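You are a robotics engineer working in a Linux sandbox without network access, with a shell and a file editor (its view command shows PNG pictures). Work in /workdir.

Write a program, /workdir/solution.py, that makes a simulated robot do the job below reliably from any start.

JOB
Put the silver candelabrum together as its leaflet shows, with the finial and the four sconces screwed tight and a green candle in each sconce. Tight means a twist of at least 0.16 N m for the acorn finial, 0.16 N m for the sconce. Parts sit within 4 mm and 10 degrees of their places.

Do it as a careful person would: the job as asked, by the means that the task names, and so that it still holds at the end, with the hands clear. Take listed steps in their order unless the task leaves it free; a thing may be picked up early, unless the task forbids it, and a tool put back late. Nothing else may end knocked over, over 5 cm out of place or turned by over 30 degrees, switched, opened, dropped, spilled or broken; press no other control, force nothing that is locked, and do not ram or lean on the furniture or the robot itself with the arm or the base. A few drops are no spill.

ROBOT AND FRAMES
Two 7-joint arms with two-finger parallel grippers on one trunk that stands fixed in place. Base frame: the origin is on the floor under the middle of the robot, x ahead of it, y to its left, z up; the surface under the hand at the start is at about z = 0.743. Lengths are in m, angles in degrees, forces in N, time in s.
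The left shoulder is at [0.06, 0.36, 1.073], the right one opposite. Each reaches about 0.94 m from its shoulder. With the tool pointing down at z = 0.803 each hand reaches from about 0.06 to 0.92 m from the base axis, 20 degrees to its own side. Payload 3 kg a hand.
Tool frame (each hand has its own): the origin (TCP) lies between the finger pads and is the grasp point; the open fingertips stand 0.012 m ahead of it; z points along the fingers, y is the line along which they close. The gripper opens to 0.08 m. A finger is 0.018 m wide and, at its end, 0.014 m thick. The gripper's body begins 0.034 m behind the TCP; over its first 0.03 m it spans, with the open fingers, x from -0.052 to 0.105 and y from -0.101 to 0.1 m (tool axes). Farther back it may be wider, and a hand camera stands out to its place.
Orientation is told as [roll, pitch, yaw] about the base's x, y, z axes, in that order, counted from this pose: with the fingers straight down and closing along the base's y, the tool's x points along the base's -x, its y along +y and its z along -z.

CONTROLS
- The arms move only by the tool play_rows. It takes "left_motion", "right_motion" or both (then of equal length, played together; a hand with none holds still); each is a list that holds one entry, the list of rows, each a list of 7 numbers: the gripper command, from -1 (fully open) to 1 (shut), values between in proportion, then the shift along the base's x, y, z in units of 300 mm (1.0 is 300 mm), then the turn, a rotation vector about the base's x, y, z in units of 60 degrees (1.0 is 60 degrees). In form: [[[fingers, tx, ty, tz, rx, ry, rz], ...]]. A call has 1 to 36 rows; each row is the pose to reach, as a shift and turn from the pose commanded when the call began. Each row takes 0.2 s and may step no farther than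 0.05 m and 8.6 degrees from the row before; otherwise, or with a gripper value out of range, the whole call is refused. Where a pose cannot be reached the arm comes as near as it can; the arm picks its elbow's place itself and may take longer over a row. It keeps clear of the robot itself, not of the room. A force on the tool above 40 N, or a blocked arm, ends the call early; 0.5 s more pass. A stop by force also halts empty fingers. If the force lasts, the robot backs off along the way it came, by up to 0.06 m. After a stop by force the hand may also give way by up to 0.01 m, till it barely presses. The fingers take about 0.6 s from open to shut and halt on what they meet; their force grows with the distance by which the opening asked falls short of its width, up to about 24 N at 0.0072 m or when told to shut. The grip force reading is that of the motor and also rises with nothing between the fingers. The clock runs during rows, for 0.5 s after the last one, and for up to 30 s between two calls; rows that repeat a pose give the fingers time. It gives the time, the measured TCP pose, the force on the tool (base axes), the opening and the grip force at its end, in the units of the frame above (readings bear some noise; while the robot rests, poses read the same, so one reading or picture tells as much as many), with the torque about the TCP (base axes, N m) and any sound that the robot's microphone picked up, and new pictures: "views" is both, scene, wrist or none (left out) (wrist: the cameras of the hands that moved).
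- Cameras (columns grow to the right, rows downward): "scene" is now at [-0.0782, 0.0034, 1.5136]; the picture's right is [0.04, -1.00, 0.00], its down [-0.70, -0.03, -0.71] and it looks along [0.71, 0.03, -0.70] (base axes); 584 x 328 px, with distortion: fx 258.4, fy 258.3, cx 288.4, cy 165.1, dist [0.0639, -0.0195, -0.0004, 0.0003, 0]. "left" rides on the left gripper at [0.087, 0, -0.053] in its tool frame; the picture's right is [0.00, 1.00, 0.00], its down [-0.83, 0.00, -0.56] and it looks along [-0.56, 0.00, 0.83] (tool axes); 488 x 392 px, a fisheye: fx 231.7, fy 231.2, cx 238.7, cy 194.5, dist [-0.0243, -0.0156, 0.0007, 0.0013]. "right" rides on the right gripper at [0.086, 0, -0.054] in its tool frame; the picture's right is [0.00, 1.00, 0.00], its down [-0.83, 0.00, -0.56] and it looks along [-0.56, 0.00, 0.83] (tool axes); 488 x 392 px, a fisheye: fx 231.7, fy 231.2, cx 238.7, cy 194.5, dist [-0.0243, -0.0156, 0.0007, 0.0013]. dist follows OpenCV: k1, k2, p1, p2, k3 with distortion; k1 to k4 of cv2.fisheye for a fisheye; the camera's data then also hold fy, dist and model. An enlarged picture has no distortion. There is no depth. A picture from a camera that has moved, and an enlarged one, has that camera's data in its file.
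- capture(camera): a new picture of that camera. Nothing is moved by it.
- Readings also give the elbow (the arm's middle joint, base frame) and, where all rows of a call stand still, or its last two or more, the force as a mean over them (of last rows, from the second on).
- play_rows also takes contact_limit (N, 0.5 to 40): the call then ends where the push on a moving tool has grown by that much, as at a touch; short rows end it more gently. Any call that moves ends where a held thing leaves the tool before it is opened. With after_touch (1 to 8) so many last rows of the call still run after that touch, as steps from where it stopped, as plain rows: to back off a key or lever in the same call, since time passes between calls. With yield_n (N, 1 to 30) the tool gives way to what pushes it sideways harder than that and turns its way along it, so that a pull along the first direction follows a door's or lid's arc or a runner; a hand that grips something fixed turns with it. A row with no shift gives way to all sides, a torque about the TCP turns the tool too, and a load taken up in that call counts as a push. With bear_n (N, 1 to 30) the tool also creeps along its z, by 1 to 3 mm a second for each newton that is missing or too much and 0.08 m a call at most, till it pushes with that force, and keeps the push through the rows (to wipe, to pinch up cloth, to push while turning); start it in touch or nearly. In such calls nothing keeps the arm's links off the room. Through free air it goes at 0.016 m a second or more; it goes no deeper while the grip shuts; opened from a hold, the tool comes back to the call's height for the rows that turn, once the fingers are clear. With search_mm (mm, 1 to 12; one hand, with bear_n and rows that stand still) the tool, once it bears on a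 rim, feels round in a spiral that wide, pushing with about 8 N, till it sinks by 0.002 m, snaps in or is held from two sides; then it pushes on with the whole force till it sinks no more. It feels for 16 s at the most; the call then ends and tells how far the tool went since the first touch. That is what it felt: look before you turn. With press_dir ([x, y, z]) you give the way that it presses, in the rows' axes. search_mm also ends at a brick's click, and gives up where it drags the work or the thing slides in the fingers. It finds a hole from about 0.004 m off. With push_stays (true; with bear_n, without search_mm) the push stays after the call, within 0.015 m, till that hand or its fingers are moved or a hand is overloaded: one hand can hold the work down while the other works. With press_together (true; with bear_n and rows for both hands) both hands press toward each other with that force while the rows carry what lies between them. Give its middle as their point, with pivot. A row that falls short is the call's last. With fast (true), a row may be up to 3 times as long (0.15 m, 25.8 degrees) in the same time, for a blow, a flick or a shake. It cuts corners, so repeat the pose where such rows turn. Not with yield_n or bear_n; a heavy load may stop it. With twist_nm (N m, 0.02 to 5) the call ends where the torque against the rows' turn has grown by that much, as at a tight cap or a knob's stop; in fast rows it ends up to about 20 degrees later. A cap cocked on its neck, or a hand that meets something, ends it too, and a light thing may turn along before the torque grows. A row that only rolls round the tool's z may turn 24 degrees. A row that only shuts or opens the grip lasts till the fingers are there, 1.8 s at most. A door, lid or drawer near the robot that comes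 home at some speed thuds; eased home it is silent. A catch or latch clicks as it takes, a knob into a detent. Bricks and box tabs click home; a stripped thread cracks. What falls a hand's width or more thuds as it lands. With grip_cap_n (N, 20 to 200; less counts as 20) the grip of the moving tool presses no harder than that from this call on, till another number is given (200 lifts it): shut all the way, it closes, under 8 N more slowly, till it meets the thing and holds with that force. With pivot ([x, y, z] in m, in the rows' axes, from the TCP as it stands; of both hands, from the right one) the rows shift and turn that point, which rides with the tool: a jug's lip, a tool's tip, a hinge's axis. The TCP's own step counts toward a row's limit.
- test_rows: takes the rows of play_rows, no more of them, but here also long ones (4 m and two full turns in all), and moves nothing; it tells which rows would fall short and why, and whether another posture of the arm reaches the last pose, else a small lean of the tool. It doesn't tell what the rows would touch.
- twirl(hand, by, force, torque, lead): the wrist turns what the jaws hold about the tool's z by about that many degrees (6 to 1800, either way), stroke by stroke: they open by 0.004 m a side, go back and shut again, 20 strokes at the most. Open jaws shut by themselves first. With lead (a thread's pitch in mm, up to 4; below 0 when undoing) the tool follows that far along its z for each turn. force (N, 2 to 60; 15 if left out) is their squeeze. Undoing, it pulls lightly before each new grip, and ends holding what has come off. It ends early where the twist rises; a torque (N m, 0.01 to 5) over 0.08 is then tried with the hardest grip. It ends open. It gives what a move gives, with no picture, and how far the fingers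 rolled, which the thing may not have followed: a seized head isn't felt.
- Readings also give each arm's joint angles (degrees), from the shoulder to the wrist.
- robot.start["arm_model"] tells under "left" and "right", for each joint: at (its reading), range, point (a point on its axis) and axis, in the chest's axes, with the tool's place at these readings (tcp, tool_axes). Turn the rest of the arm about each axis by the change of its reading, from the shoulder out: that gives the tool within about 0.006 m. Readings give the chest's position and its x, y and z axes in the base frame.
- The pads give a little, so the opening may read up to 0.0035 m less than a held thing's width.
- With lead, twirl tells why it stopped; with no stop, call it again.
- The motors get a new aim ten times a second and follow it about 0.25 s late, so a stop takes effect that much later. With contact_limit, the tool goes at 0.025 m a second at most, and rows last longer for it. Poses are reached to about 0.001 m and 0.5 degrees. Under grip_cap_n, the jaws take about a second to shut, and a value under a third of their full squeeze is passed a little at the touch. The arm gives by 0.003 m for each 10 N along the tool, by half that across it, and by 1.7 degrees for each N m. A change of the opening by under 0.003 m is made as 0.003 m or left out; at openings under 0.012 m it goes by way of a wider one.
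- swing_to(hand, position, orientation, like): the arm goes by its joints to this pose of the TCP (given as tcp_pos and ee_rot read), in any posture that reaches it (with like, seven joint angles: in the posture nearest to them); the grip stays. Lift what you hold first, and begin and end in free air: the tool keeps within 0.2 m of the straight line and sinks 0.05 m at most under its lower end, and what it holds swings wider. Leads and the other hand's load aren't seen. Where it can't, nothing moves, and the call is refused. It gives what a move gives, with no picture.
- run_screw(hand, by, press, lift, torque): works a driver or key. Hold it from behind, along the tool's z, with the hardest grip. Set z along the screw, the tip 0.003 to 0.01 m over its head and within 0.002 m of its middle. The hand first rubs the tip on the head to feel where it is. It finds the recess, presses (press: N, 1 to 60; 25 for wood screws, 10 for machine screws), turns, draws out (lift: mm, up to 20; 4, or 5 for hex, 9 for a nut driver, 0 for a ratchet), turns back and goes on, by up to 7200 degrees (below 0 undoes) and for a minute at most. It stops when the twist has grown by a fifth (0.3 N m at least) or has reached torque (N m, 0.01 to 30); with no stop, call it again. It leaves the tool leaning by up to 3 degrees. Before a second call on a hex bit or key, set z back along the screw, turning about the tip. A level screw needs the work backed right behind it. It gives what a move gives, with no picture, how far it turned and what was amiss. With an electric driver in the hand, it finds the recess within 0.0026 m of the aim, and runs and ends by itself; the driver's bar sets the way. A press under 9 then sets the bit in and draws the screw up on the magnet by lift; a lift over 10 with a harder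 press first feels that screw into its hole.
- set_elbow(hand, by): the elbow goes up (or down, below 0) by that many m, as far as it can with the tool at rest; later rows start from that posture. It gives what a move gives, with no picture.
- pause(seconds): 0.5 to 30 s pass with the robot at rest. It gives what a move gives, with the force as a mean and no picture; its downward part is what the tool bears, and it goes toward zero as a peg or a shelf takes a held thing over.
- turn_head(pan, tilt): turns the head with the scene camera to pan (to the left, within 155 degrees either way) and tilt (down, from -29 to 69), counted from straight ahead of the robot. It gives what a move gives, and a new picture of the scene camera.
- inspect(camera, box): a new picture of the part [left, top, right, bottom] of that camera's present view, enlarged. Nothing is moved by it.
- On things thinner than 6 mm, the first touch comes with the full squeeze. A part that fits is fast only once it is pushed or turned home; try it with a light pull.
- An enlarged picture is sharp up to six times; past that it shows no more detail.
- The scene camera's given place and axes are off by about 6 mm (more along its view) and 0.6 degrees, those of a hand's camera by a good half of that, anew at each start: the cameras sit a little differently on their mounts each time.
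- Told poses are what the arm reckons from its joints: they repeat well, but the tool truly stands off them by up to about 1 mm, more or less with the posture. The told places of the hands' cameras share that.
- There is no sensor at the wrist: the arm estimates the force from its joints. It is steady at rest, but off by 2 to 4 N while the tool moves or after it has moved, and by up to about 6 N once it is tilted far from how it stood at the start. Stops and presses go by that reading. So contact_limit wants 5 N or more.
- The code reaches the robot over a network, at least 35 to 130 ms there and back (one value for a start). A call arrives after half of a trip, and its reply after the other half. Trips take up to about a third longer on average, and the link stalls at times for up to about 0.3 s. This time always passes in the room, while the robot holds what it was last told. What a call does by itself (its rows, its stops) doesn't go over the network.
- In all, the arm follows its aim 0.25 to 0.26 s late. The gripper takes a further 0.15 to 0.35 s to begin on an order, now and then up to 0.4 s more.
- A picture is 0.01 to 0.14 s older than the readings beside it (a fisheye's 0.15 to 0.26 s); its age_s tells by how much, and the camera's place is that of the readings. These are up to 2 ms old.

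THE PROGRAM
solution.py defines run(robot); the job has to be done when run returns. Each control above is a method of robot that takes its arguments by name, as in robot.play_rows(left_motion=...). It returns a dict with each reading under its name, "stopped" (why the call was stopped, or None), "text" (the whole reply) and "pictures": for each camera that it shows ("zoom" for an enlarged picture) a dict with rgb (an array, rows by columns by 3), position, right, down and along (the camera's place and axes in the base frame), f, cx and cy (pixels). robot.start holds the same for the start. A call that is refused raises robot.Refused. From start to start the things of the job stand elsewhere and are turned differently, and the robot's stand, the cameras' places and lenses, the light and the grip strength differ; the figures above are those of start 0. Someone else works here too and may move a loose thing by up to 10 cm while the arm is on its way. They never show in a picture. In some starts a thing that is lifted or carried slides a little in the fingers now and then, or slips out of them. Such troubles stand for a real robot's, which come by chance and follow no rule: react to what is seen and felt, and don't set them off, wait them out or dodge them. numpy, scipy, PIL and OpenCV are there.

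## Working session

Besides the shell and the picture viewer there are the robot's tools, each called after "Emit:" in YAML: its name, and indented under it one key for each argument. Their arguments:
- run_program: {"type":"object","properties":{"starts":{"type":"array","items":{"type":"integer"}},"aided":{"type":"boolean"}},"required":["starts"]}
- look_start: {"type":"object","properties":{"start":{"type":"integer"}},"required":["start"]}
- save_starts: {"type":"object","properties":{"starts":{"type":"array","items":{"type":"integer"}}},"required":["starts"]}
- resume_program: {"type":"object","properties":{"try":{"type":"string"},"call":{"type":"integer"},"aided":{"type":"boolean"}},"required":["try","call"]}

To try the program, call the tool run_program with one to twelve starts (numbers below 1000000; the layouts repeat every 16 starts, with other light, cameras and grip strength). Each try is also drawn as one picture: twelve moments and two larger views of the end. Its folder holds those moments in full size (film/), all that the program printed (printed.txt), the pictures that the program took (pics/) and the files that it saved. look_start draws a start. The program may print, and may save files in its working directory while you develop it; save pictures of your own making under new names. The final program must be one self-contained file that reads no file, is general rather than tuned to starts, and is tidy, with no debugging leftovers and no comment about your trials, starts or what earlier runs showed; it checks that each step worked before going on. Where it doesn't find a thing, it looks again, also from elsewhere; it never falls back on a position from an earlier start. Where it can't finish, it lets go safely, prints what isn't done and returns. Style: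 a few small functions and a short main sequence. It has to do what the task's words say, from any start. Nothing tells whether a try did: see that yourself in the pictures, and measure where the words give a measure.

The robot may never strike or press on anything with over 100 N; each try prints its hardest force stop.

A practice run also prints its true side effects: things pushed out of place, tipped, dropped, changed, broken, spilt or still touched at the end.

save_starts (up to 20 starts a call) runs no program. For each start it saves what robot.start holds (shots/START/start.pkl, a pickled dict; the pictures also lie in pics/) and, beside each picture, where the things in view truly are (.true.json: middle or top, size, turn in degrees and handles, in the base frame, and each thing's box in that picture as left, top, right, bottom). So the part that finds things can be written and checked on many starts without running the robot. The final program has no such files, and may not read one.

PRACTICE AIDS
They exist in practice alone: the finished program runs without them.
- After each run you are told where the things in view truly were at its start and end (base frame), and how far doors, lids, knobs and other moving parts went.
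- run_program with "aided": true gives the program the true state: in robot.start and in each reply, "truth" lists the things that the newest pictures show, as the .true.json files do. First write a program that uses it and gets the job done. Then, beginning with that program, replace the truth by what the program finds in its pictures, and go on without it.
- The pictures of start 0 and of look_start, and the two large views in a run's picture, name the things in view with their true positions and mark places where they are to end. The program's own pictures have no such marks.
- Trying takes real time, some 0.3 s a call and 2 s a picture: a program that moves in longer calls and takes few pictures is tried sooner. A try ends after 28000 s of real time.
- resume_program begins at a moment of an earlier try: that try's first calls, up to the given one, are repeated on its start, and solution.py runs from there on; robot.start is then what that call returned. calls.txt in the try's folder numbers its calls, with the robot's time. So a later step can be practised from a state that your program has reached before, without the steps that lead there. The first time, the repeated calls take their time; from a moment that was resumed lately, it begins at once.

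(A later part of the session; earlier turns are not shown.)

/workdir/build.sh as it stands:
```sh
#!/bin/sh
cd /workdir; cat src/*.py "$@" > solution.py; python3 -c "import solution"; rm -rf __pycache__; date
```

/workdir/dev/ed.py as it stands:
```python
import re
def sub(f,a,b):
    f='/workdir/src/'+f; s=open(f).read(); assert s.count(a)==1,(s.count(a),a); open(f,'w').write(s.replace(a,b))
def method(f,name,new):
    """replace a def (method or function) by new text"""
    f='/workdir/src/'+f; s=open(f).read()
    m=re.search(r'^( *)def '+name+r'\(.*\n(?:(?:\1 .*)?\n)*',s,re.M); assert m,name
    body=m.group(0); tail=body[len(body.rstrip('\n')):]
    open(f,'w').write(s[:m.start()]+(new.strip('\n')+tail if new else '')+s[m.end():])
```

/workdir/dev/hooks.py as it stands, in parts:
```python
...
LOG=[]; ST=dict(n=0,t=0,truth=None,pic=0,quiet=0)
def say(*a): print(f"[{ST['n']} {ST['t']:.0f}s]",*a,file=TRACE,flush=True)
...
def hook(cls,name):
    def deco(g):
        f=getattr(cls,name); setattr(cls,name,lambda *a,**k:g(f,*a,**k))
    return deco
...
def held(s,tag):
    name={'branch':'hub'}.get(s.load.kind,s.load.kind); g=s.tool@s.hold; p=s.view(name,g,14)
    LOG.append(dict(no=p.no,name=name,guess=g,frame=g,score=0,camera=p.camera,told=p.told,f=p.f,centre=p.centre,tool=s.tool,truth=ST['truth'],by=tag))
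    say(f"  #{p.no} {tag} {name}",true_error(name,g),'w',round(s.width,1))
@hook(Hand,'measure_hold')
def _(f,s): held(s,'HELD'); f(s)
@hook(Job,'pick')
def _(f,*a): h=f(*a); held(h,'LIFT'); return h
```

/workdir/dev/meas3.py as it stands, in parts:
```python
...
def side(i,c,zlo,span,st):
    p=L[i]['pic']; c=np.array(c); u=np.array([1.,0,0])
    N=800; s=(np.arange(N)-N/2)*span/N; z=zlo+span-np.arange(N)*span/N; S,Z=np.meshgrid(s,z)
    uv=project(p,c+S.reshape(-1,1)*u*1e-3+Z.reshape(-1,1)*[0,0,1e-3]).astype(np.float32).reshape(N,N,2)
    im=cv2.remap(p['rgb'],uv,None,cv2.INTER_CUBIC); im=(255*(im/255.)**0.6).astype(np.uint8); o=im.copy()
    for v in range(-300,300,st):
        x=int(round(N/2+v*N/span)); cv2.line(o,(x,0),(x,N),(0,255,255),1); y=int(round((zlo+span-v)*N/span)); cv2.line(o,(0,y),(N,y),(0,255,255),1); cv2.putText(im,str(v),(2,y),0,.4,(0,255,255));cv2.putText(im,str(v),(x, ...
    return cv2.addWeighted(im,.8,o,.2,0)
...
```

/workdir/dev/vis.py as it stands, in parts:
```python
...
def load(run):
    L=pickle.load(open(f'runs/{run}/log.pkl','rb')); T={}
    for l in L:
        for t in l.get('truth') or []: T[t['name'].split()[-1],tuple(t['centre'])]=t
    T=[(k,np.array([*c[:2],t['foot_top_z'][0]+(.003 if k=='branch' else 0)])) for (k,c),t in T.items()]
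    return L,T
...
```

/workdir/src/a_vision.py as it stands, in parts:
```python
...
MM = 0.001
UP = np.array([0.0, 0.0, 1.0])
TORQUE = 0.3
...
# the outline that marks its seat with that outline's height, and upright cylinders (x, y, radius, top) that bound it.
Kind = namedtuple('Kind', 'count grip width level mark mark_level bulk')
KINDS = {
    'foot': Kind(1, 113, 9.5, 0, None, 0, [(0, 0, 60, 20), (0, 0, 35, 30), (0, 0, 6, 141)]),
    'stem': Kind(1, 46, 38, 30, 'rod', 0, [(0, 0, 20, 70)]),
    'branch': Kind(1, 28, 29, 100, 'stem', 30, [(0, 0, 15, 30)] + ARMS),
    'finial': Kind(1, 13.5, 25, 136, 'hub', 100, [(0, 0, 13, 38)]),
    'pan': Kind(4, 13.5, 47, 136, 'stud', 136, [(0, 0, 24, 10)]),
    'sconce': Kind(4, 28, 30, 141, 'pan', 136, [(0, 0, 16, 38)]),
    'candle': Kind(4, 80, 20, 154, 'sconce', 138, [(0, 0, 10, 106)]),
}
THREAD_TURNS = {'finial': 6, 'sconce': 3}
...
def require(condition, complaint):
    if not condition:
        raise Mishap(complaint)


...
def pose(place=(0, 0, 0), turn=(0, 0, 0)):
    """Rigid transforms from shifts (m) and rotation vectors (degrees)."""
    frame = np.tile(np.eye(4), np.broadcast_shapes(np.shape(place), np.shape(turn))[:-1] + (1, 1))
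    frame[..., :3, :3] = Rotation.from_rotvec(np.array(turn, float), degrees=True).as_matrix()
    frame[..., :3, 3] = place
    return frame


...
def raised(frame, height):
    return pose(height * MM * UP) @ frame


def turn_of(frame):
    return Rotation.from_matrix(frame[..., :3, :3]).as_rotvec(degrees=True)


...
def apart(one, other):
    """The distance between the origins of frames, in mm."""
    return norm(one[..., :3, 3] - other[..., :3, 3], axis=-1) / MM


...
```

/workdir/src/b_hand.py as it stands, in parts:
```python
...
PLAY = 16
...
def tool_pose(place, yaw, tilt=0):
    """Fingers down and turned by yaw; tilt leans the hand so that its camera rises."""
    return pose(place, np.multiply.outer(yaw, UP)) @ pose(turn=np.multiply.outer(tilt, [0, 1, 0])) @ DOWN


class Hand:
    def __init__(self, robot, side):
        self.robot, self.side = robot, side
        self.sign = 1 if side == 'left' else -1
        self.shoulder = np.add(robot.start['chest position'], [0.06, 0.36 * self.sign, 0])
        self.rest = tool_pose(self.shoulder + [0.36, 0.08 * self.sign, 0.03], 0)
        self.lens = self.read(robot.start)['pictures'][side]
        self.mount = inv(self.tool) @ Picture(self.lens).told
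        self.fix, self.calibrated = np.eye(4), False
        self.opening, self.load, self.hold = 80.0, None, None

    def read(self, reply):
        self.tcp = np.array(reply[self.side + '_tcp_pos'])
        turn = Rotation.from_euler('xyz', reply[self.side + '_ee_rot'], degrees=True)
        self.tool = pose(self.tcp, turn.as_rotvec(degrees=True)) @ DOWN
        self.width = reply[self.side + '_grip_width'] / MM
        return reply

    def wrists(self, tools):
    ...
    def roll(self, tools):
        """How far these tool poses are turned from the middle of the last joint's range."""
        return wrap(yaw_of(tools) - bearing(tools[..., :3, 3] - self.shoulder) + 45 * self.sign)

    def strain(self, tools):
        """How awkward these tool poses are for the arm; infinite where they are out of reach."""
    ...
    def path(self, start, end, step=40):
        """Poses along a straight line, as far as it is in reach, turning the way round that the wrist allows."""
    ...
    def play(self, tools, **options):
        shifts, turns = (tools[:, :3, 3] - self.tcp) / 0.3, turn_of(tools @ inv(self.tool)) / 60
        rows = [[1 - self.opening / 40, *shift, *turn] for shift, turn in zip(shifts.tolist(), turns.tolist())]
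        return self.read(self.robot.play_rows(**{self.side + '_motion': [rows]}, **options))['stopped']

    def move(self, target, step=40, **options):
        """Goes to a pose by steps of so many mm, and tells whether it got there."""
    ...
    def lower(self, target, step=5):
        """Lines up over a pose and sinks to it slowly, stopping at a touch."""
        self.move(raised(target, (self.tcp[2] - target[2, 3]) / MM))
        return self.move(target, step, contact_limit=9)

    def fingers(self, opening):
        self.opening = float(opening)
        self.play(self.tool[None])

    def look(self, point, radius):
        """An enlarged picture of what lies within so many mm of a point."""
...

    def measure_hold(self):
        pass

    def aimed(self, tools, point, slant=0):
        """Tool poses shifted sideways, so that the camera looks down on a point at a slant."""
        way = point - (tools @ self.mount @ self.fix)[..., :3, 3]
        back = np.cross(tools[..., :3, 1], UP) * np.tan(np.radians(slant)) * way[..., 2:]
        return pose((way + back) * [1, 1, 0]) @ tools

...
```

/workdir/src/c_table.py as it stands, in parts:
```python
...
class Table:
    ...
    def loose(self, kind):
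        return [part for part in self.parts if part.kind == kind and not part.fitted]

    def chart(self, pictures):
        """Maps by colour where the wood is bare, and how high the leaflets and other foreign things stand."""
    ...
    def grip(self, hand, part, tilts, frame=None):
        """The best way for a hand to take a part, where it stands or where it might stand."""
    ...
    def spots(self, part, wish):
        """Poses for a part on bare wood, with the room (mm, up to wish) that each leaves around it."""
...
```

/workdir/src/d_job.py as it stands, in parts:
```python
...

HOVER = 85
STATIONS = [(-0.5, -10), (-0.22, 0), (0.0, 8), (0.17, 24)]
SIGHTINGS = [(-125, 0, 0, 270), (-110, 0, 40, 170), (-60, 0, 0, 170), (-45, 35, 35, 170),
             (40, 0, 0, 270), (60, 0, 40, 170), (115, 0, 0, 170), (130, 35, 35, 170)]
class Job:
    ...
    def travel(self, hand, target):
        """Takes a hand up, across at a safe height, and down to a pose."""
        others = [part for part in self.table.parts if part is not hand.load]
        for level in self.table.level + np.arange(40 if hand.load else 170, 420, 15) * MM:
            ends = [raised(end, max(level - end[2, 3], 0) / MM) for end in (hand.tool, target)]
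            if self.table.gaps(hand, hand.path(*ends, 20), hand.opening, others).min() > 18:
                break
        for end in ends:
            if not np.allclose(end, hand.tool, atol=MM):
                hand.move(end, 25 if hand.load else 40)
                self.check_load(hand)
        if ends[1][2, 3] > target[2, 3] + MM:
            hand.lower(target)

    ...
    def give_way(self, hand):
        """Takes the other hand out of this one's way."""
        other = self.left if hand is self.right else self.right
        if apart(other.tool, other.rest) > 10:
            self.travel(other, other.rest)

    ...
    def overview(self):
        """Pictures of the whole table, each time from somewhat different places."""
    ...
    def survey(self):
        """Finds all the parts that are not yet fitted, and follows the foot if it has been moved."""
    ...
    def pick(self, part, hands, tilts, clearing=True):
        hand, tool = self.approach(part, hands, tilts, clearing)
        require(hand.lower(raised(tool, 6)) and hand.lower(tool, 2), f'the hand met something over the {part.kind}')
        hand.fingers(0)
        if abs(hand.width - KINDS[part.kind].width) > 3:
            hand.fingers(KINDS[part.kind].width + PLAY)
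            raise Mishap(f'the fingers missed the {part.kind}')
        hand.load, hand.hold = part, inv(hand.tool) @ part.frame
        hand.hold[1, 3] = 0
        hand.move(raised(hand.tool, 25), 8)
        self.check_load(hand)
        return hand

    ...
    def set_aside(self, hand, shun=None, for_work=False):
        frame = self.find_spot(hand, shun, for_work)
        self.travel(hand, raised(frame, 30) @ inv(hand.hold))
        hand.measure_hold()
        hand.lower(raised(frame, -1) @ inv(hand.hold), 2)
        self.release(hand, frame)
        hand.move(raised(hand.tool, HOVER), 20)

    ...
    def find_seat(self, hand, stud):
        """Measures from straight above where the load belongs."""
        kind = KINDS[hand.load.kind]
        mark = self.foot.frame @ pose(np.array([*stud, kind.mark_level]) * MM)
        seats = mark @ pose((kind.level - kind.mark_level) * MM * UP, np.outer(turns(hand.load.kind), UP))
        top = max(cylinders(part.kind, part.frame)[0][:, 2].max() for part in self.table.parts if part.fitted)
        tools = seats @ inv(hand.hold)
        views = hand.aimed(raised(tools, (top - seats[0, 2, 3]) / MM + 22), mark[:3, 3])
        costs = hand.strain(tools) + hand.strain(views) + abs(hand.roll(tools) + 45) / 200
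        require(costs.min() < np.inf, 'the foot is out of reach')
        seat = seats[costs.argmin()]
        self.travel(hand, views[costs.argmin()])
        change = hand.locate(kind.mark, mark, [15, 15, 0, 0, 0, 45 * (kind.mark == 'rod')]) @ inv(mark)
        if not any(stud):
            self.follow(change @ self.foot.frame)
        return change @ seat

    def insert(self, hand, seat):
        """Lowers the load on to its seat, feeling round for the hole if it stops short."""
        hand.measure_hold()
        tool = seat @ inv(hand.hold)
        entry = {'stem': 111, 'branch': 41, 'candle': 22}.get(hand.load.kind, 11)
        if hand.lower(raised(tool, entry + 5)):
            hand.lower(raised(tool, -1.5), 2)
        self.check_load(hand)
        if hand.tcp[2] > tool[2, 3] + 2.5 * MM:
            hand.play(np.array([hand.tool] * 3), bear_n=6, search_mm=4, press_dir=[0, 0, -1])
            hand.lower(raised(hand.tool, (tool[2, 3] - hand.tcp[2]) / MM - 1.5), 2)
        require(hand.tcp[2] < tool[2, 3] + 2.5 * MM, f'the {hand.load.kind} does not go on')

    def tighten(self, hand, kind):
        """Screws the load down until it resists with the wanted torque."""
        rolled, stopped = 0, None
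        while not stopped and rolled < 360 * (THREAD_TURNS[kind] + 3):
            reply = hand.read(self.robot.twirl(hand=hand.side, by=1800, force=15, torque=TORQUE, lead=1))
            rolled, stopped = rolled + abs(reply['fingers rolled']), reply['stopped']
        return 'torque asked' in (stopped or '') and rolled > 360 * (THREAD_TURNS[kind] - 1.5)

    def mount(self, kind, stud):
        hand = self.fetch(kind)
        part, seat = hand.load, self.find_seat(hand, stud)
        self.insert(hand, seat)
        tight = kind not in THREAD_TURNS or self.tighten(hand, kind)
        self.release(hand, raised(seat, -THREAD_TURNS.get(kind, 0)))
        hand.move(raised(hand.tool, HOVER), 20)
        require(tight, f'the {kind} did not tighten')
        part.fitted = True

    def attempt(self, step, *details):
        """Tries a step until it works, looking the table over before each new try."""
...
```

Emit:
resume_program:
  try: "016_start4"
  call: 294
  aided: true

```text
start 4: the program ran to its end; ended at 799 s after 50 calls; force stops 0; side effects: none; picture: runs/018_start4/film.png
truly, at the start (base frame, m): candelabrum foot middle [0.729, -0.003, 0.801], turned -107.0 degrees; baluster stem middle [0.653, 0.151, 0.766], turned -119.0 degrees; four-armed branch middle [0.829, 0.211, 0.753], turned -117.0 degrees; drip pan middle [0.598, 0.013, 0.736], turned -109.0 degrees; green candle middle [0.574, -0.258, 0.786], turned -103.0 degrees; drip pan middle [0.709, -0.119, 0.736], turned -91.0 degrees; green candle middle [0.633, -0.271, 0.786], turned -103.0 degrees; drip pan middle [0.784, -0.129, 0.736], turned -96.0 degrees; green candle middle [0.691, -0.284, 0.786], turned -103.0 degrees; drip pan middle [0.872, -0.02, 0.736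], turned -123.0 degrees; green candle middle [0.75, -0.298, 0.786], turned -103.0 degrees; acorn finial middle [0.665, 0.234, 0.75], turned -77.0 degrees; sconce middle [0.594, -0.181, 0.75], turned -80.0 degrees; sconce middle [0.672, -0.176, 0.75], turned -109.0 degrees; sconce middle [0.797, -0.2, 0.75], turned -78.0 degrees; sconce middle [0.856, -0.209, 0.75], turned -77.0 degrees
truly, at the end (base frame, m): candelabrum foot middle [0.607, -0.526, 0.801], turned 178.0 degrees; baluster stem middle [0.607, -0.525, 0.796], turned -9.0 degrees; four-armed branch middle [0.606, -0.526, 0.853], turned 178.0 degrees; drip pan middle [0.664, -0.587, 0.872], turned -164.0 degrees; green candle middle [0.574, -0.258, 0.786], turned -103.0 degrees; drip pan middle [0.545, -0.585, 0.872], turned -138.0 degrees; green candle middle [0.633, -0.271, 0.786], turned -103.0 degrees; drip pan middle [0.548, -0.465, 0.872], turned 172.0 degrees; green candle middle [0.691, -0.284, 0.786], turned -103.0 degrees; drip pan middle [0.669, -0.468, 0.872], turned -155.0 degrees; green candle middle [0.75, -0.298, 0.786], turned -103.0 degrees; acorn finial middle [0.607, -0.526, 0.88], turned -156.0 degrees; sconce middle [0.594, -0.181, 0.75], turned -80.0 degrees; sconce middle [0.672, -0.176, 0.75], turned -109.0 degrees; sconce middle [0.665, -0.588, 0.888], turned -131.0 degrees; sconce middle [0.856, -0.209, 0.75], turned -77.0 degrees
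[([0.607, -0.526], 178.0), ([0.665, -0.587], -58.0)]
free 779.2 -3.9 M 0.05 [1.0, -0.1, 0.6] 0.0471 0.0   [([0.607, -0.526], 178.0), ([0.665, -0.587], -58.0)]
shut 781.2 -3.9 M 0.07 [1.6, 0.6, 0.7] 0.0303 26.6   [([0.607, -0.526], 178.0), ([0.665, -0.587], -59.0)]
10 782.0 -14.2 M -0.01 [2.3, -0.6, -0.1] 0.0303 27.7   [([0.607, -0.526], 178.0), ([0.665, -0.587], -69.0)]
10 782.9 -24.1 M -0.02 [1.1, 1.6, 0.7] 0.0303 27.1   [([0.607, -0.526], 178.0), ([0.665, -0.587], -79.0)]
10 783.7 -33.9 M -0.03 [2.3, -0.1, 0.5] 0.0303 27.3   [([0.607, -0.526], 178.0), ([0.665, -0.587], -89.0)]
3 784.6 -37.2 M 0.09 [2.3, 1.2, 0.5] 0.0303 26.9   [([0.607, -0.526], 178.0), ([0.665, -0.587], -92.0)]
3 785.4 -40.0 M 0.05 [0.5, -2.1, -0.4] 0.0303 26.9   [([0.607, -0.526], 178.0), ([0.665, -0.587], -95.0)]
3 786.3 -43.0 M 0.14 [0.3, -1.7, -0.5] 0.0303 26.9   [([0.607, -0.526], 178.0), ([0.665, -0.587], -98.0)]
3 787.1 -46.2 M -0.08 [0.8, 1.3, -1.2] 0.0303 27.2   [([0.607, -0.526], 178.0), ([0.665, -0.587], -101.0)]
3 788.0 -48.9 M 0.1 [0.0, -0.3, -1.3] 0.0303 26.9   [([0.607, -0.526], 178.0), ([0.665, -0.587], -104.0)]
3 788.8 -52.0 M 0.03 [-0.1, -1.0, 0.8] 0.0303 26.6   [([0.607, -0.526], 178.0), ([0.665, -0.587], -107.0)]
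3 789.7 -54.9 M 0.16 [-0.5, -0.3, 0.7] 0.0303 26.8   [([0.607, -0.526], 178.0), ([0.665, -0.587], -110.0)]
3 790.5 -57.9 M 0.08 [-0.4, -0.3, 0.0] 0.0303 27.0   [([0.607, -0.526], 178.0), ([0.665, -0.587], -113.0)]
3 791.4 -60.7 M 0.23 [0.8, -1.4, -1.2] 0.0303 26.9   [([0.607, -0.526], 178.0), ([0.665, -0.587], -115.0)]
3 792.2 -63.7 M 0.25 [2.2, -0.4, -1.0] 0.0303 27.0   [([0.607, -0.526], 178.0), ([0.665, -0.587], -118.0)]
3 793.0 -66.5 M 0.31 [0.4, 0.8, -0.7] 0.0303 26.8   [([0.607, -0.526], 178.0), ([0.665, -0.587], -121.0)]
3 793.9 -69.6 M 0.42 [0.5, 1.0, 0.5] 0.0303 26.8   [([0.607, -0.526], 178.0), ([0.665, -0.587], -124.0)]
3 794.7 -72.2 M 0.48 [1.3, -1.3, 1.8] 0.0303 26.8   [([0.607, -0.526], 178.0), ([0.665, -0.587], -127.0)]
3 795.7 -75.0 M 0.51 [1.4, -0.7, 1.1] 0.0303 27.2   [([0.607, -0.526], 178.0), ([0.665, -0.587], -130.0)]
3 796.5 -78.1 M 0.62 [2.6, 1.8, 1.1] 0.0303 27.2   [([0.607, -0.526], 178.0), ([0.665, -0.588], -130.0)]
3 797.3 -81.4 M 0.43 [1.5, -2.1, 0.6] 0.0301 27.1   [([0.607, -0.526], 178.0), ([0.665, -0.588], -130.0)]
open 798.4 -81.9 M 0.0 [1.5, -2.0, 1.3] 0.0471 0.1   [([0.607, -0.526], 178.0), ([0.665, -0.588], -131.0)]
free 799.2 -84.8 M -0.02 [0.7, -2.8, 1.2] 0.0471 0.0   [([0.607, -0.526], 178.0), ([0.665, -0.588], -131.0)]
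```

```bash
cd /workdir && awk '($1<=45 || $1>=84) && $1<=99' runs/016_start6/joints.txt| tr -s ' ' | cut -d']' -f1-3 | sed 's/play_ //'; echo; grep ' l ' runs/016_start3/joints.txt | tr -s ' ' | cut -d']' -f1-3 | sed 's/play_ //'| awk 'NR%2==1'; python3 - <<'EOF'
import pickle,glob
d=pickle.load(open(glob.glob('/workdir/shots/*/start.pkl')[0],'rb'))
print(d['arm_model']['right'])
EOF
```

```text
1 l [0.42 0.44 1.103] [0 0 0] [ 16 -37 -25 146 -16 69 1
2 r [ 0.143 -0.768 1.1 ] [ 0 0 -50] [-51 -27 -25 139 -12 66 -19
4 r [ 0.322 -0.552 1.1 ] [ 0 0 -40] [-36 -42 0 152 0 70 3
6 r [ 0.463 -0.382 1.1 ] [ 0 0 -32] [-24 -28 18 141 10 66 20
8 r [ 0.531 -0.219 1.1 ] [ 0 0 -16] [-17 -13 32 126 7 65 26
10 r [ 0.441 -0.701 1.01 ] [ 0 0 -112] [-50 -2 8 130 0 52 70
12 r [ 0.487 -0.525 0.91 ] [ 0 0 -97] [-39 0 17 145 0 34 76
14 r [ 0.535 -0.684 0.91 ] [ 0 0 -47] [-51 18 17 121 -8 42 18
16 r [ 0.509 -0.64 0.91 ] [ 0 35 -32] [-48 30 19 100 -8 86 6
18 r [ 0.528 -0.548 1.01 ] [ 0 0 53] [-49 -4 27 132 2 51 -76
20 r [ 0.446 -0.708 0.91 ] [ 0 0 73] [ -64 10 21 133 -6 38 -111
22 r [ 0.419 -0.549 0.911] [ 0 0 128] [ -55 -8 28 155 7 33 -161
24 r [ 0.442 -0.595 0.909] [ 0 35 143] [-134 -13 97 164 -28 -24 -146
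26 r [ 0.536 -0.502 0.928] [ 0 2 -8] [-116 -32 98 133 42 52 -38
27 r [ 0.541 -0.496 0.929] [ 0 0 -15] [-114 -33 98 134 44 51 -32
29 r [ 0.542 -0.498 0.929] [ 0 0 -15] [-115 -33 98 133 44 51 -31
30 r [ 0.542 -0.497 0.85 ] [ 0 0 -15] [-127 -38 114 133 54 43 -38
31 r [ 0.542 -0.497 0.85 ] [ 0 0 -15] [-127 -38 114 133 54 43 -38
32 r [ 0.541 -0.496 0.844] [ 0 0 -15] [-128 -38 115 133 55 43 -38
33 r [ 0.541 -0.497 0.844] [ 0 0 -16] [-128 -38 115 133 55 43 -38
34 r [ 0.541 -0.496 0.869] [ 0 0 -15] [-124 -36 110 134 52 45 -36
36 r [ 0.54 -0.496 0.98 ] [ 0 0 -15] [-106 -31 86 132 39 57 -28
37 r [ 0.154 -0.798 0.98 ] [ 0 0 -77] [-143 -23 65 143 28 50 -21
38 r [ 0.037 -0.891 0.982] [ 0 0 -96] [-145 6 53 128 -6 48 7
39 r [ 0.037 -0.888 0.982] [ 0 0 -96] [-145 5 53 129 -5 48 8
40 r [ 0.036 -0.889 0.874] [ 0 0 -96] [-135 20 41 131 -23 36 20
42 r [ 0.037 -0.889 0.874] [ -1 0 -96] [-134 20 41 131 -24 36 20
43 r [ 0.036 -0.889 0.846] [ 0 0 -96] [-132 24 37 130 -27 33 22
44 r [ 0.036 -0.889 0.846] [ 0 0 -96] [-132 24 37 130 -27 33 22
45 r [ 0.037 -0.889 0.93 ] [ 0 0 -96] [-137 12 44 130 -12 42 12
84 r [ 0.75 -0.431 0.844] [ 0 0 -35] [-40 51 42 90 -40 54 51
85 r [ 0.75 -0.431 0.901] [ 0 0 -35] [-41 46 45 91 -36 58 49
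86 r [ 0.133 -0.811 1.1 ] [ 0 0 -62] [-106 -18 24 132 8 65 -26
88 r [ 0.312 -0.595 1.1 ] [ 0 0 -51] [-85 -48 35 148 26 75 -16
90 r [ 0.453 -0.426 1.099] [ 0 0 -44] [-74 -49 52 139 37 79 2
92 r [ 0.521 -0.263 1.1 ] [ 0 0 -27] [-69 -46 66 127 42 80 6
94 r [ 0.754 -0.42 0.9 ] [ 0 0 -38] [-140 -58 117 88 55 68 6
95 r [ 0.753 -0.419 0.9 ] [ 0 0 -38] [-139 -58 117 88 55 68 6
96 r [ 0.754 -0.42 0.844] [ 0 0 -38] [-141 -63 121 88 58 64 4
98 r [ 0.754 -0.419 0.844] [ 0 0 -38] [-141 -63 121 88 58 64 4
99 r [ 0.754 -0.419 0.765] [ 0 0 -38] [-144 -70 126 85 63 59 4

1 l [0.42 0.441 1.103] [0 0 0] [ 2 -34 -13 146 -8 68 -6
74 l [0.846 0.205 0.915] [ 0 10 -175] [ 8 52 5 65 -9 54 -159
76 l [0.845 0.204 0.858] [ 0 10 -175] [ 10 57 3 65 -7 49 -159
79 l [0.846 0.204 0.779] [ 0 10 -175] [ 9 66 4 61 -8 44 -159
81 l [0.846 0.204 0.772] [ 0 10 -175] [ 10 66 4 60 -8 44 -158
83 l [0.846 0.204 0.797] [ 0 10 -175] [ 9 64 4 62 -9 46 -158
87 l [0.659 0.088 0.804] [ 0 10 171] [ 19 38 6 109 -15 24 -153
89 l [0.66 0.087 0.772] [ 0 10 171] [ 20 42 4 107 -14 21 -153
91 l [0.66 0.088 0.915] [ 0 10 171] [ 18 26 7 110 -10 35 -157
93 l [0.42 0.439 1.103] [0 0 0] [ -3 -34 -8 146 -5 68 -8
119 l [0.679 0.274 0.914] [ 0 0 -7] [ 7 24 1 110 0 46 1
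122 l [0.678 0.274 0.843] [ 0 0 -8] [ 7 31 1 111 -1 38 1
124 l [0.678 0.273 0.764] [ 0 0 -8] [ 7 41 1 108 -1 31 1
126 l [0.679 0.273 0.759] [ 0 0 -8] [ 7 42 1 108 -1 30 1
129 l [0.678 0.273 0.785] [ 0 0 -8] [ 7 38 1 109 -1 32 1
132 l [0.6 0.153 0.788] [ 0 0 -19] [ 17 32 4 120 -4 28 6
134 l [0.599 0.153 0.758] [ 0 0 -19] [ 17 36 3 119 -5 25 6
136 l [0.599 0.153 0.914] [ 0 0 -19] [ 16 17 5 121 -2 42 4
{'at': [3.09, -0.1, -1.44, 127.03, -0.01, 53.06, 1.65], 'range': [[-164.0, 164.0], [-99.0, 99.0], [-164.0, 164.0], [6.0, 174.0], [-164.0, 164.0], [-33.0, 179.0], [-209.0, 119.0]], 'point': [[0.06, -0.36, 0.0], [0.06, -0.36, 0.0], [0.0595, -0.36, 0.316], [0.1419, -0.3577, 0.3161], [0.4983, -0.3474, 0.1513], [0.4983, -0.3474, 0.1513], [0.5863, -0.3448, 0.0443]], 'axis': [[0.0, 0.0, 1.0], [-0.054, 0.9985, 0.0], [-0.0017, -0.0001, 1.0], [-0.0288, 0.9996, 0.0], [0.799, 0.023, -0.6009], [-0.0289, 0.9996, -0.0001], [0.0001, -0.0001, -1.0]], 'slides': [False, False, False, False, False, False, False], 'tcp': [0.5863, -0.3449, -0.0557], 'tool_axes': [[-1.0, 0.0, -0.0001], [0.0, 1.0, -0.0001], [0.0001, -0.0001, -1.0]]}
```

```bash
cd /workdir && cat > solution.py <<'EOF'
def run(robot):
    def show(r): print(r['time_s'],r['right_tcp_pos'],r['right_ee_rot'],r['right_joint angles'],r['right_elbow'],r['stopped'],r['text'].split('\n')[-1])
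    show(robot.start)
    for i in range(3):
        try: show(robot.set_elbow(hand='right',by=0.2))
        except robot.Refused as e: print('refused',e)
EOF
python3 - <<'EOF'
import cv2,glob
fs=sorted(glob.glob('/workdir/runs/016_start5/pics/*_zoom.png'),key=lambda f:int(f.split('/')[-1].split('_')[0]))
im=cv2.imread(fs[26]); print(im.shape); cv2.imwrite('/workdir/tmp/a.png',cv2.resize(im[320:410,360:450],None,fx=6,fy=6,interpolation=cv2.INTER_CUBIC))
EOF
grep -n -i -A3 "stem" dev/meas*.py | cut -c1-260 | head -20
```

```text
(488, 488, 3)
dev/meas.py:35:F={'left':[('stem',[.602,.221,.07],.013,1),('stem',[.602,.221,.07],.0056,-1),('collar',[.702,.118,.03],.015,1),('hub',[.775,.286,.03],.013,1),('stud',[.7145,.3485,.038],.01,1),('stud2',[.8355,.2235,.038],.01,1),('tip',[.702,.118,.141],.002,1),('
dev/meas.py-36-'right':[('sconce',[.6,-.106,.038],.015,1),('sconce',[.6,-.106,.038],.011,-1),('pan',[.564,.035,.01],.024,1),('pan',[.564,.035,.002],.0038,-1)]}
dev/meas.py-37-CAL={}
dev/meas.py-38-for side,fs in F.items():
```

Emit:
resume_program:
  try: "016_start6"
  call: 92

```text
start 6: the program ran to its end; ended at 197 s after 3 calls; force stops 0; side effects: none; picture: runs/019_start6/film.png
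truly, at the start (base frame, m): candelabrum foot middle [0.541, -0.497, 0.801], turned -123.0 degrees; baluster stem middle [0.633, -0.36, 0.765], turned -143.0 degrees; four-armed branch middle [0.751, -0.432, 0.752], turned -125.0 degrees; drip pan middle [0.385, -0.525, 0.735], turned -111.0 degrees; green candle middle [0.295, -0.618, 0.785], turned -141.0 degrees; drip pan middle [0.434, -0.578, 0.735], turned -137.0 degrees; green candle middle [0.332, -0.665, 0.785], turned -141.0 degrees; drip pan middle [0.485, -0.628, 0.735], turned -129.0 degrees; green candle middle [0.37, -0.712, 0.785], turned -141.0 degrees; drip pan middle [0.594, -0.64, 0.735], turned -122.0 degrees; green candle middle [0.407, -0.758, 0.785], turned -141.0 degrees; acorn finial middle [0.65, -0.265, 0.749], turned -129.0 degrees; sconce middle [0.331, -0.475, 0.749], turned -120.0 degrees; sconce middle [0.365, -0.603, 0.749], turned -130.0 degrees; sconce middle [0.454, -0.69, 0.749], turned -140.0 degrees; sconce middle [0.515, -0.787, 0.749], turned -127.0 degrees
truly, at the end (base frame, m): candelabrum foot middle [0.036, -0.89, 0.801], turned 174.0 degrees; baluster stem middle [0.036, -0.89, 0.795], turned 93.0 degrees; four-armed branch middle [0.754, -0.42, 0.752], turned -128.0 degrees; drip pan middle [0.385, -0.525, 0.735], turned -111.0 degrees; green candle middle [0.295, -0.618, 0.785], turned -141.0 degrees; drip pan middle [0.434, -0.578, 0.735], turned -137.0 degrees; green candle middle [0.332, -0.665, 0.785], turned -141.0 degrees; drip pan middle [0.485, -0.628, 0.735], turned -129.0 degrees; green candle middle [0.37, -0.712, 0.785], turned -141.0 degrees; drip pan middle [0.594, -0.64, 0.735], turned -122.0 degrees; green candle middle [0.407, -0.758, 0.785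], turned -141.0 degrees; acorn finial middle [0.65, -0.265, 0.749], turned -129.0 degrees; sconce middle [0.331, -0.475, 0.749], turned -120.0 degrees; sconce middle [0.365, -0.603, 0.749], turned -130.0 degrees; sconce middle [0.454, -0.69, 0.749], turned -140.0 degrees; sconce middle [0.515, -0.787, 0.749], turned -127.0 degrees
193.2 [0.5213, -0.2628, 1.1] [0.1, 0.0, -27.4] [-69.0, -46.3, 65.8, 127.0, 42.2, 79.6, 6.1] [0.0571, -0.1411, 1.3159] None head pan, tilt: [-39.6, 45.2]
194.8 [0.5212, -0.263, 1.1001] [0.0, 0.0, -27.4] [-32.7, -19.4, 40.9, 129.8, 13.8, 65.7, 28.3] [0.0502, -0.29, 1.392] None head pan, tilt: [-39.6, 45.2]
196.2 [0.5213, -0.2632, 1.1001] [0.1, 0.0, -27.5] [-16.5, -16.2, 26.3, 130.0, 7.9, 64.7, 33.0] [0.054, -0.32, 1.3969] None head pan, tilt: [-39.6, 45.2]
197.1 [0.5212, -0.263, 1.1003] [0.1, 0.0, -27.4] [-16.6, -16.2, 26.4, 130.0, 7.9, 64.7, 33.0] [0.054, -0.32, 1.3969] None head pan, tilt: [-39.6, 45.2]
```

View /workdir/tmp/a.png

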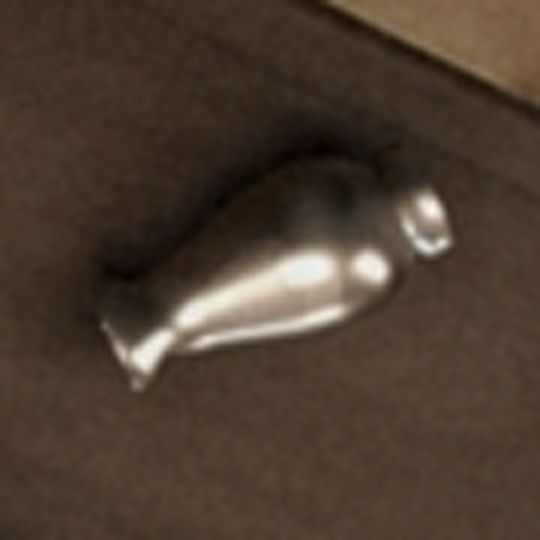

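```bash
cd /workdir && cat > dev/kin.py <<'EOF'
import pickle,glob,re,numpy as np
from scipy.spatial.transform import Rotation as R
from scipy.optimize import least_squares
M=pickle.load(open(glob.glob('/workdir/shots/*/start.pkl')[0],'rb'))['arm_model']
def fk(q,side='right'):
    m=M[side]; T=np.eye(4)
    for a,a0,p,ax in zip(q,m['at'],m['point'],m['axis']):
        X=np.eye(4); X[:3,:3]=R.from_rotvec(np.radians(a-a0)*np.array(ax)).as_matrix(); X[:3,3]=p-X[:3,:3]@p; T=T@X
    E=np.eye(4); E[:3,:3]=np.array(m['tool_axes']).T; E[:3,3]=m['tcp']; T=T@E; T[2,3]+=1.073; return T
def ik(T,q0,side='right',q3=0):
    def f(x):
        F=fk(np.insert(x,2,q3),side); return np.r_[(F-T)[:3,3]*1e3,R.from_matrix(F[:3,:3]@T[:3,:3].T).as_rotvec(degrees=True)*3]
    r=least_squares(f,np.delete(q0,2)); return np.insert(r.x,2,q3),abs(r.fun).max()
if __name__=='__main__':
  for run in ['016_start6','016_start3','016_start5']:
    n=0
    for l in open(f'runs/{run}/joints.txt'):
        if l.split()[2]!='r': continue
        q=np.array(re.findall(r'\[(.*?)\]',l)[2].split(),float)
        if abs(q[2])>30:
            n+=1
            if n%6: continue
            T=fk(q); q0=q.copy(); q0[0]+=q[2]; q0[1]*=np.cos(np.radians(q[2])); q0[4]=0
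            q1,e=ik(T,q0); d=np.array([(fk(q+(q1-q)*t)-T)[:3,3] for t in np.linspace(0,1,11)])*1e3
            print(l.split()[0],q.astype(int),q1.round().astype(int),round(e,1),np.linalg.norm(d,axis=1).max().round(),d[:,2].min().round())
EOF
python3 dev/kin.py
```

```text
30 [-127  -38  114  133   54   43  -38] [-16  15   0 137  -1  28   0] 0.0 200.0 -0.0
37 [-143  -23   65  143   28   50  -21] [-78 -10   0 144   0  45  -1] 0.0 32.0 0.0
44 [-132   24   37  130  -27   33   22] [-93  19   0 131   0  30   3] 0.0 14.0 -12.0
52 [-33  62  47  85 -43  90  11] [ 2 49  0 88 -7 78 -9] 0.0 38.0 -29.0
59 [-107   14   53  130  -13   77    5] [-55   8   0 130  -4  76  -3] 0.0 12.0 -10.0
73 [-41  45  45  90 -36  61  49] [-6 35  0 92 -1 54 30] 0.0 34.0 -30.0
80 [-36  60  37  87 -44  49  53] [-6 51  0 90  0 40 30] 0.0 32.0 -26.0
90 [-74 -49  52 139  37  79   2] [-10 -28   0 142   0  66  34] 0.0 46.0 0.0
99 [-144  -70  126   85   63   59    4] [-5 51  0 89  0 40 34] 0.0 695.0 0.0
106 [-142  -67  122   91   63   60    2] [-7 45  0 95 -1 40 34] 0.0 610.0 -0.0
30 [   8   62   35   63  -38   55 -158] [  29   56    0   65   -1   49 -173] 0.0 23.0 -20.0
37 [ -44    6   36  128   -6   38 -172] [  -8    5    0  128    0   38 -176] 0.0 3.0 -3.0
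295 [ 22  31 -35 107  22  50 118] [-10  26   0 108  -1  47 132] 0.0 15.0 -14.0
377 [ -5   5  34 109  -3  67  15] [ 28   4   0 109   0  67  13] 0.0 2.0 -2.0
386 [-43 -22  36 136  12  64 -45] [ -4 -18   0 136  -2  63 -34] 0.0 9.0 -0.0
31 [  13   68   33   59  -48   35 -156] [  32   62    0   62   -3   28 -175] 0.0 24.0 -20.0
49 [  16   66   37   48  -41   55 -164] [  33   60    0   50   -2   50 -176] 0.0 22.0 -19.0
56 [  17   63   37   44  -38   61 -166] [  33   58    0   46   -1   56 -177] 0.0 19.0 -17.0
68 [  15   51   34   88  -60   20 -142] [  45   43    0   93    1    9 -180] 0.0 30.0 -24.0
```

```bash
cd /workdir && cat > tmp/e.py <<'EOF'
import sys; sys.path.insert(0,'dev')
from ed import *
method('b_hand.py','measure_hold','')
sub('b_hand.py','''        self.opening, self.load, self.hold = 80.0, None, None
''','''        self.opening, self.load, self.hold, self.gripped = 80.0, None, None, 0
''')
sub('b_hand.py','''        return reply
''','''        self.torque, self.joints = reply[self.side + '_moment'][2], reply[self.side + '_joint angles']
        return reply
''')
sub('b_hand.py','''    def fingers(self''','''    def settle(self, target):
        """Sinks to a pose, or until the load bears on something; tells how many mm too high it ends."""
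        if not self.lower(target, 2):
            self.play(np.array([self.tool] * 8), bear_n=4, press_dir=[0, 0, -1])
        return (self.tcp[2] - target[2, 3]) / MM

    def twist(self, angle, **options):
        """Turns the tool clockwise about its axis, and tells how far it got."""
        before = self.roll(self.tool)
        angles = np.linspace(0, angle, int(abs(angle) / 18) + 2)[1:]
        self.play(self.tool @ pose(turn=np.outer(angles, UP)), fast=True, **options)
        return before - self.roll(self.tool)

    def unwind(self):
        """Raises the elbow again when it has drifted to one side."""
        if abs(self.joints[2]) > 30 and abs(self.joints[1]) > 12:
            self.read(self.robot.set_elbow(hand=self.side, by=0.2))

    def check_load(self):
        if self.load:
            require(abs(self.width - self.gripped) < 2, f'the {self.load.kind} has slipped')

    def fingers(self''')
method('d_job.py','check_load','')
s=open('src/d_job.py').read().replace('self.check_load(hand)','hand.check_load()'); open('src/d_job.py','w').write(s)
sub('d_job.py','''hand.opening, others).min() > 18:
                break
''','''hand.opening, others).min() > (28 if hand.load else 18):
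                break
        if not hand.load:
            hand.unwind()
''')
sub('d_job.py','hand.load, hand.hold = part, inv(hand.tool) @ part.frame','hand.load, hand.hold, hand.gripped = part, inv(hand.tool) @ part.frame, hand.width')
sub('d_job.py','''        hand.measure_hold()
        hand.lower(raised(frame, -1) @ inv(hand.hold), 2)
''','''        hand.settle(frame @ inv(hand.hold))
''')
sub('d_job.py','/ MM + 22), mark','/ MM + 30), mark')
method('d_job.py','insert','''
    def insert(self, hand, seat):
        """Lowers the load on to its seat; it is on when it gets well past the height at which it could catch."""
        tool, depth = seat @ inv(hand.hold), KINDS[hand.load.kind].depth
        hand.lower(raised(tool, depth + 20))
        short = hand.settle(tool)
        hand.check_load()
        require(short < max(depth - 5, 3), f'the {hand.load.kind} does not go on')
''')
method('d_job.py','tighten','''
    def tighten(self, hand, kind):
        """Runs the load down its thread in long strokes, then turns it on in small steps until it resists firmly."""
        left, felt = 360 * THREAD_TURNS[kind] - 30, [0, 0, 0, 0]
        while np.mean(felt[-3:]) - np.median(felt[:-3]) < TORQUE:
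            require(left > -400, f'the {kind} does not tighten')
            if hand.roll(hand.tool) < 10 - STROKE:
                hand.fingers(KINDS[kind].width + PLAY)
                hand.twist(hand.roll(hand.tool) - STROKE)
                hand.move(raised(hand.tool, -0.7))
                hand.fingers(0)
                require(abs(hand.width - KINDS[kind].width) < 3, f'the {kind} is gone')
            stroke = min(left, hand.roll(hand.tool) + STROKE)
            left -= hand.twist(stroke, twist_nm=0.45) if stroke > 5 and felt[-1] < 0.25 else hand.twist(5)
            felt.append(hand.torque)
        require(left < 200, f'the {kind} jams on its thread')
''')
sub('d_job.py','''        tight = kind not in THREAD_TURNS or self.tighten(hand, kind)
''','''        if kind in THREAD_TURNS:
            self.tighten(hand, kind)
''')
sub('d_job.py','''        require(tight, f'the {kind} did not tighten')
''','')
sub('d_job.py','HOVER = 85\n','HOVER = 85\nSTROKE = 135\n')
sub('a_vision.py',"'count grip width level mark","'count grip width level depth mark")
for a,b in [("9.5, 0, None","9.5, 0, 0, None"),("38, 30, 'rod'","38, 30, 96, 'rod'"),("100, 'stem'","100, 26, 'stem'"),("136, 'hub'","136, 5, 'hub'"),("136, 'stud'","136, 11, 'stud'"),("141, 'pan'","141, 6, 'pan'"),("80, 20, 154, 'sconce'","76, 20, 154, 22, 'sconce'")]: sub('a_vision.py',a,b)
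s=open('dev/hooks.py').read()
s=s.replace("""@hook(Hand,'measure_hold')
def _(f,s): held(s,'HELD'); f(s)""","""@hook(Job,'find_seat')
def _(f,s,h,*a): r=f(s,h,*a); held(h,'HELD'); return r
@hook(Hand,'twist')
def _(f,s,a,**k): r=f(s,a,**k); ST.setdefault('tw',[]).append(f'{r:.0f}:{s.torque}'); return r
@hook(Job,'tighten')
def _(f,s,h,k):
    ST['tw']=[]; p=h.tcp
    try: f(s,h,k)
    finally: say('TIGHT',k,((h.tcp-p)/MM).round(1),sum(max(0,int(x.split(':')[0])) for x in ST['tw']),' '.join(ST['tw']))""")
s=s.replace("""@hook(Job,'pick')
def _(f,*a): h=f(*a); held(h,'LIFT'); return h
""","")
open('dev/hooks.py','w').write(s)
EOF
python3 tmp/e.py
cat > dev/e7.py <<'EOF'
def _run(robot):
    job=Job(robot); job.survey(); h=job.right; T=job.table; dice=np.random.default_rng(int(h.tcp[0]*1e4))
    job.attempt(job.place_foot)
    def truth(kind,p):
        return min([t for t in ST['truth'] if t['name'].split()[-1]==kind],key=lambda t:norm(np.subtract(t['centre'],p)[:2]))
    for kind,lean in [('stem',0),('branch',0),('finial',1),('pan',0),('pan',0),('sconce',0),('sconce',1),('candle',0),('candle',0)]:
      try:
        part=min([p for p in T.loose(kind) if not hasattr(p,'done')],key=lambda p:T.grip(h,p,ANY_TILT)[0]); part.done=1
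        g=job.pick(part,job.hands,ANY_TILT)
        F,room=T.spots(part,100); tools=F@inv(g.hold)
        m=room-30*g.strain(tools)-.05*apart(F,g.tool)-.3*abs(g.roll(tools)-g.roll(g.tool))-300*(norm((F[:,:3,3]-h.shoulder)[:,:2],axis=1)>.85); f=F[m.argmax()]
        t=raised(f,120 if not lean else 50)@inv(g.hold); job.travel(g,t)
        if lean: g.move(t@pose(turn=[0,-40 if t[2,2]>-.97 else 40,0]))
        g.fingers(60); g.load=None; g.move(raised(g.tool,40)); job.give_way(h); h.opening=80.
        p=f[:3,3]; part.frame=f
        for k in range(3):
            ys,ts=np.reshape(np.meshgrid(np.arange(0,360,15),[0,15,30]),(2,-1))
            V=h.aimed(tool_pose([0,0,T.level+[.26,.17,.12][k]],ys,ts),p); c=h.strain(V)+dice.uniform(0,1,len(V))
            if c.min()==np.inf: V=tool_pose(p+[0,0,.15],ys,ts); c=h.strain(V)
            job.travel(h,V[c.argmin()]); pic=h.look(p,[200,75,65][k]); tr=truth(kind,p); p=np.array(tr['centre'])
            LOG.append(dict(no=pic.no,name=kind,frame=f,score=0,camera=pic.camera,told=pic.told,f=pic.f,centre=pic.centre,truth=ST['truth'],by='DROP',it=tr,level=T.level))
        say('DROP',pic.no,kind,((p-f[:3,3])/MM).round(),tr); part.frame=pose([*p[:2],T.level],turn_of(f))
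      except Mishap: h.load=job.left.load=None
    for i in range(2):
        P=job.overview(); T.chart(P)
EOF
./build.sh dev/hooks.py dev/e7.py
```

```text
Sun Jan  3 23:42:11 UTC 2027
```

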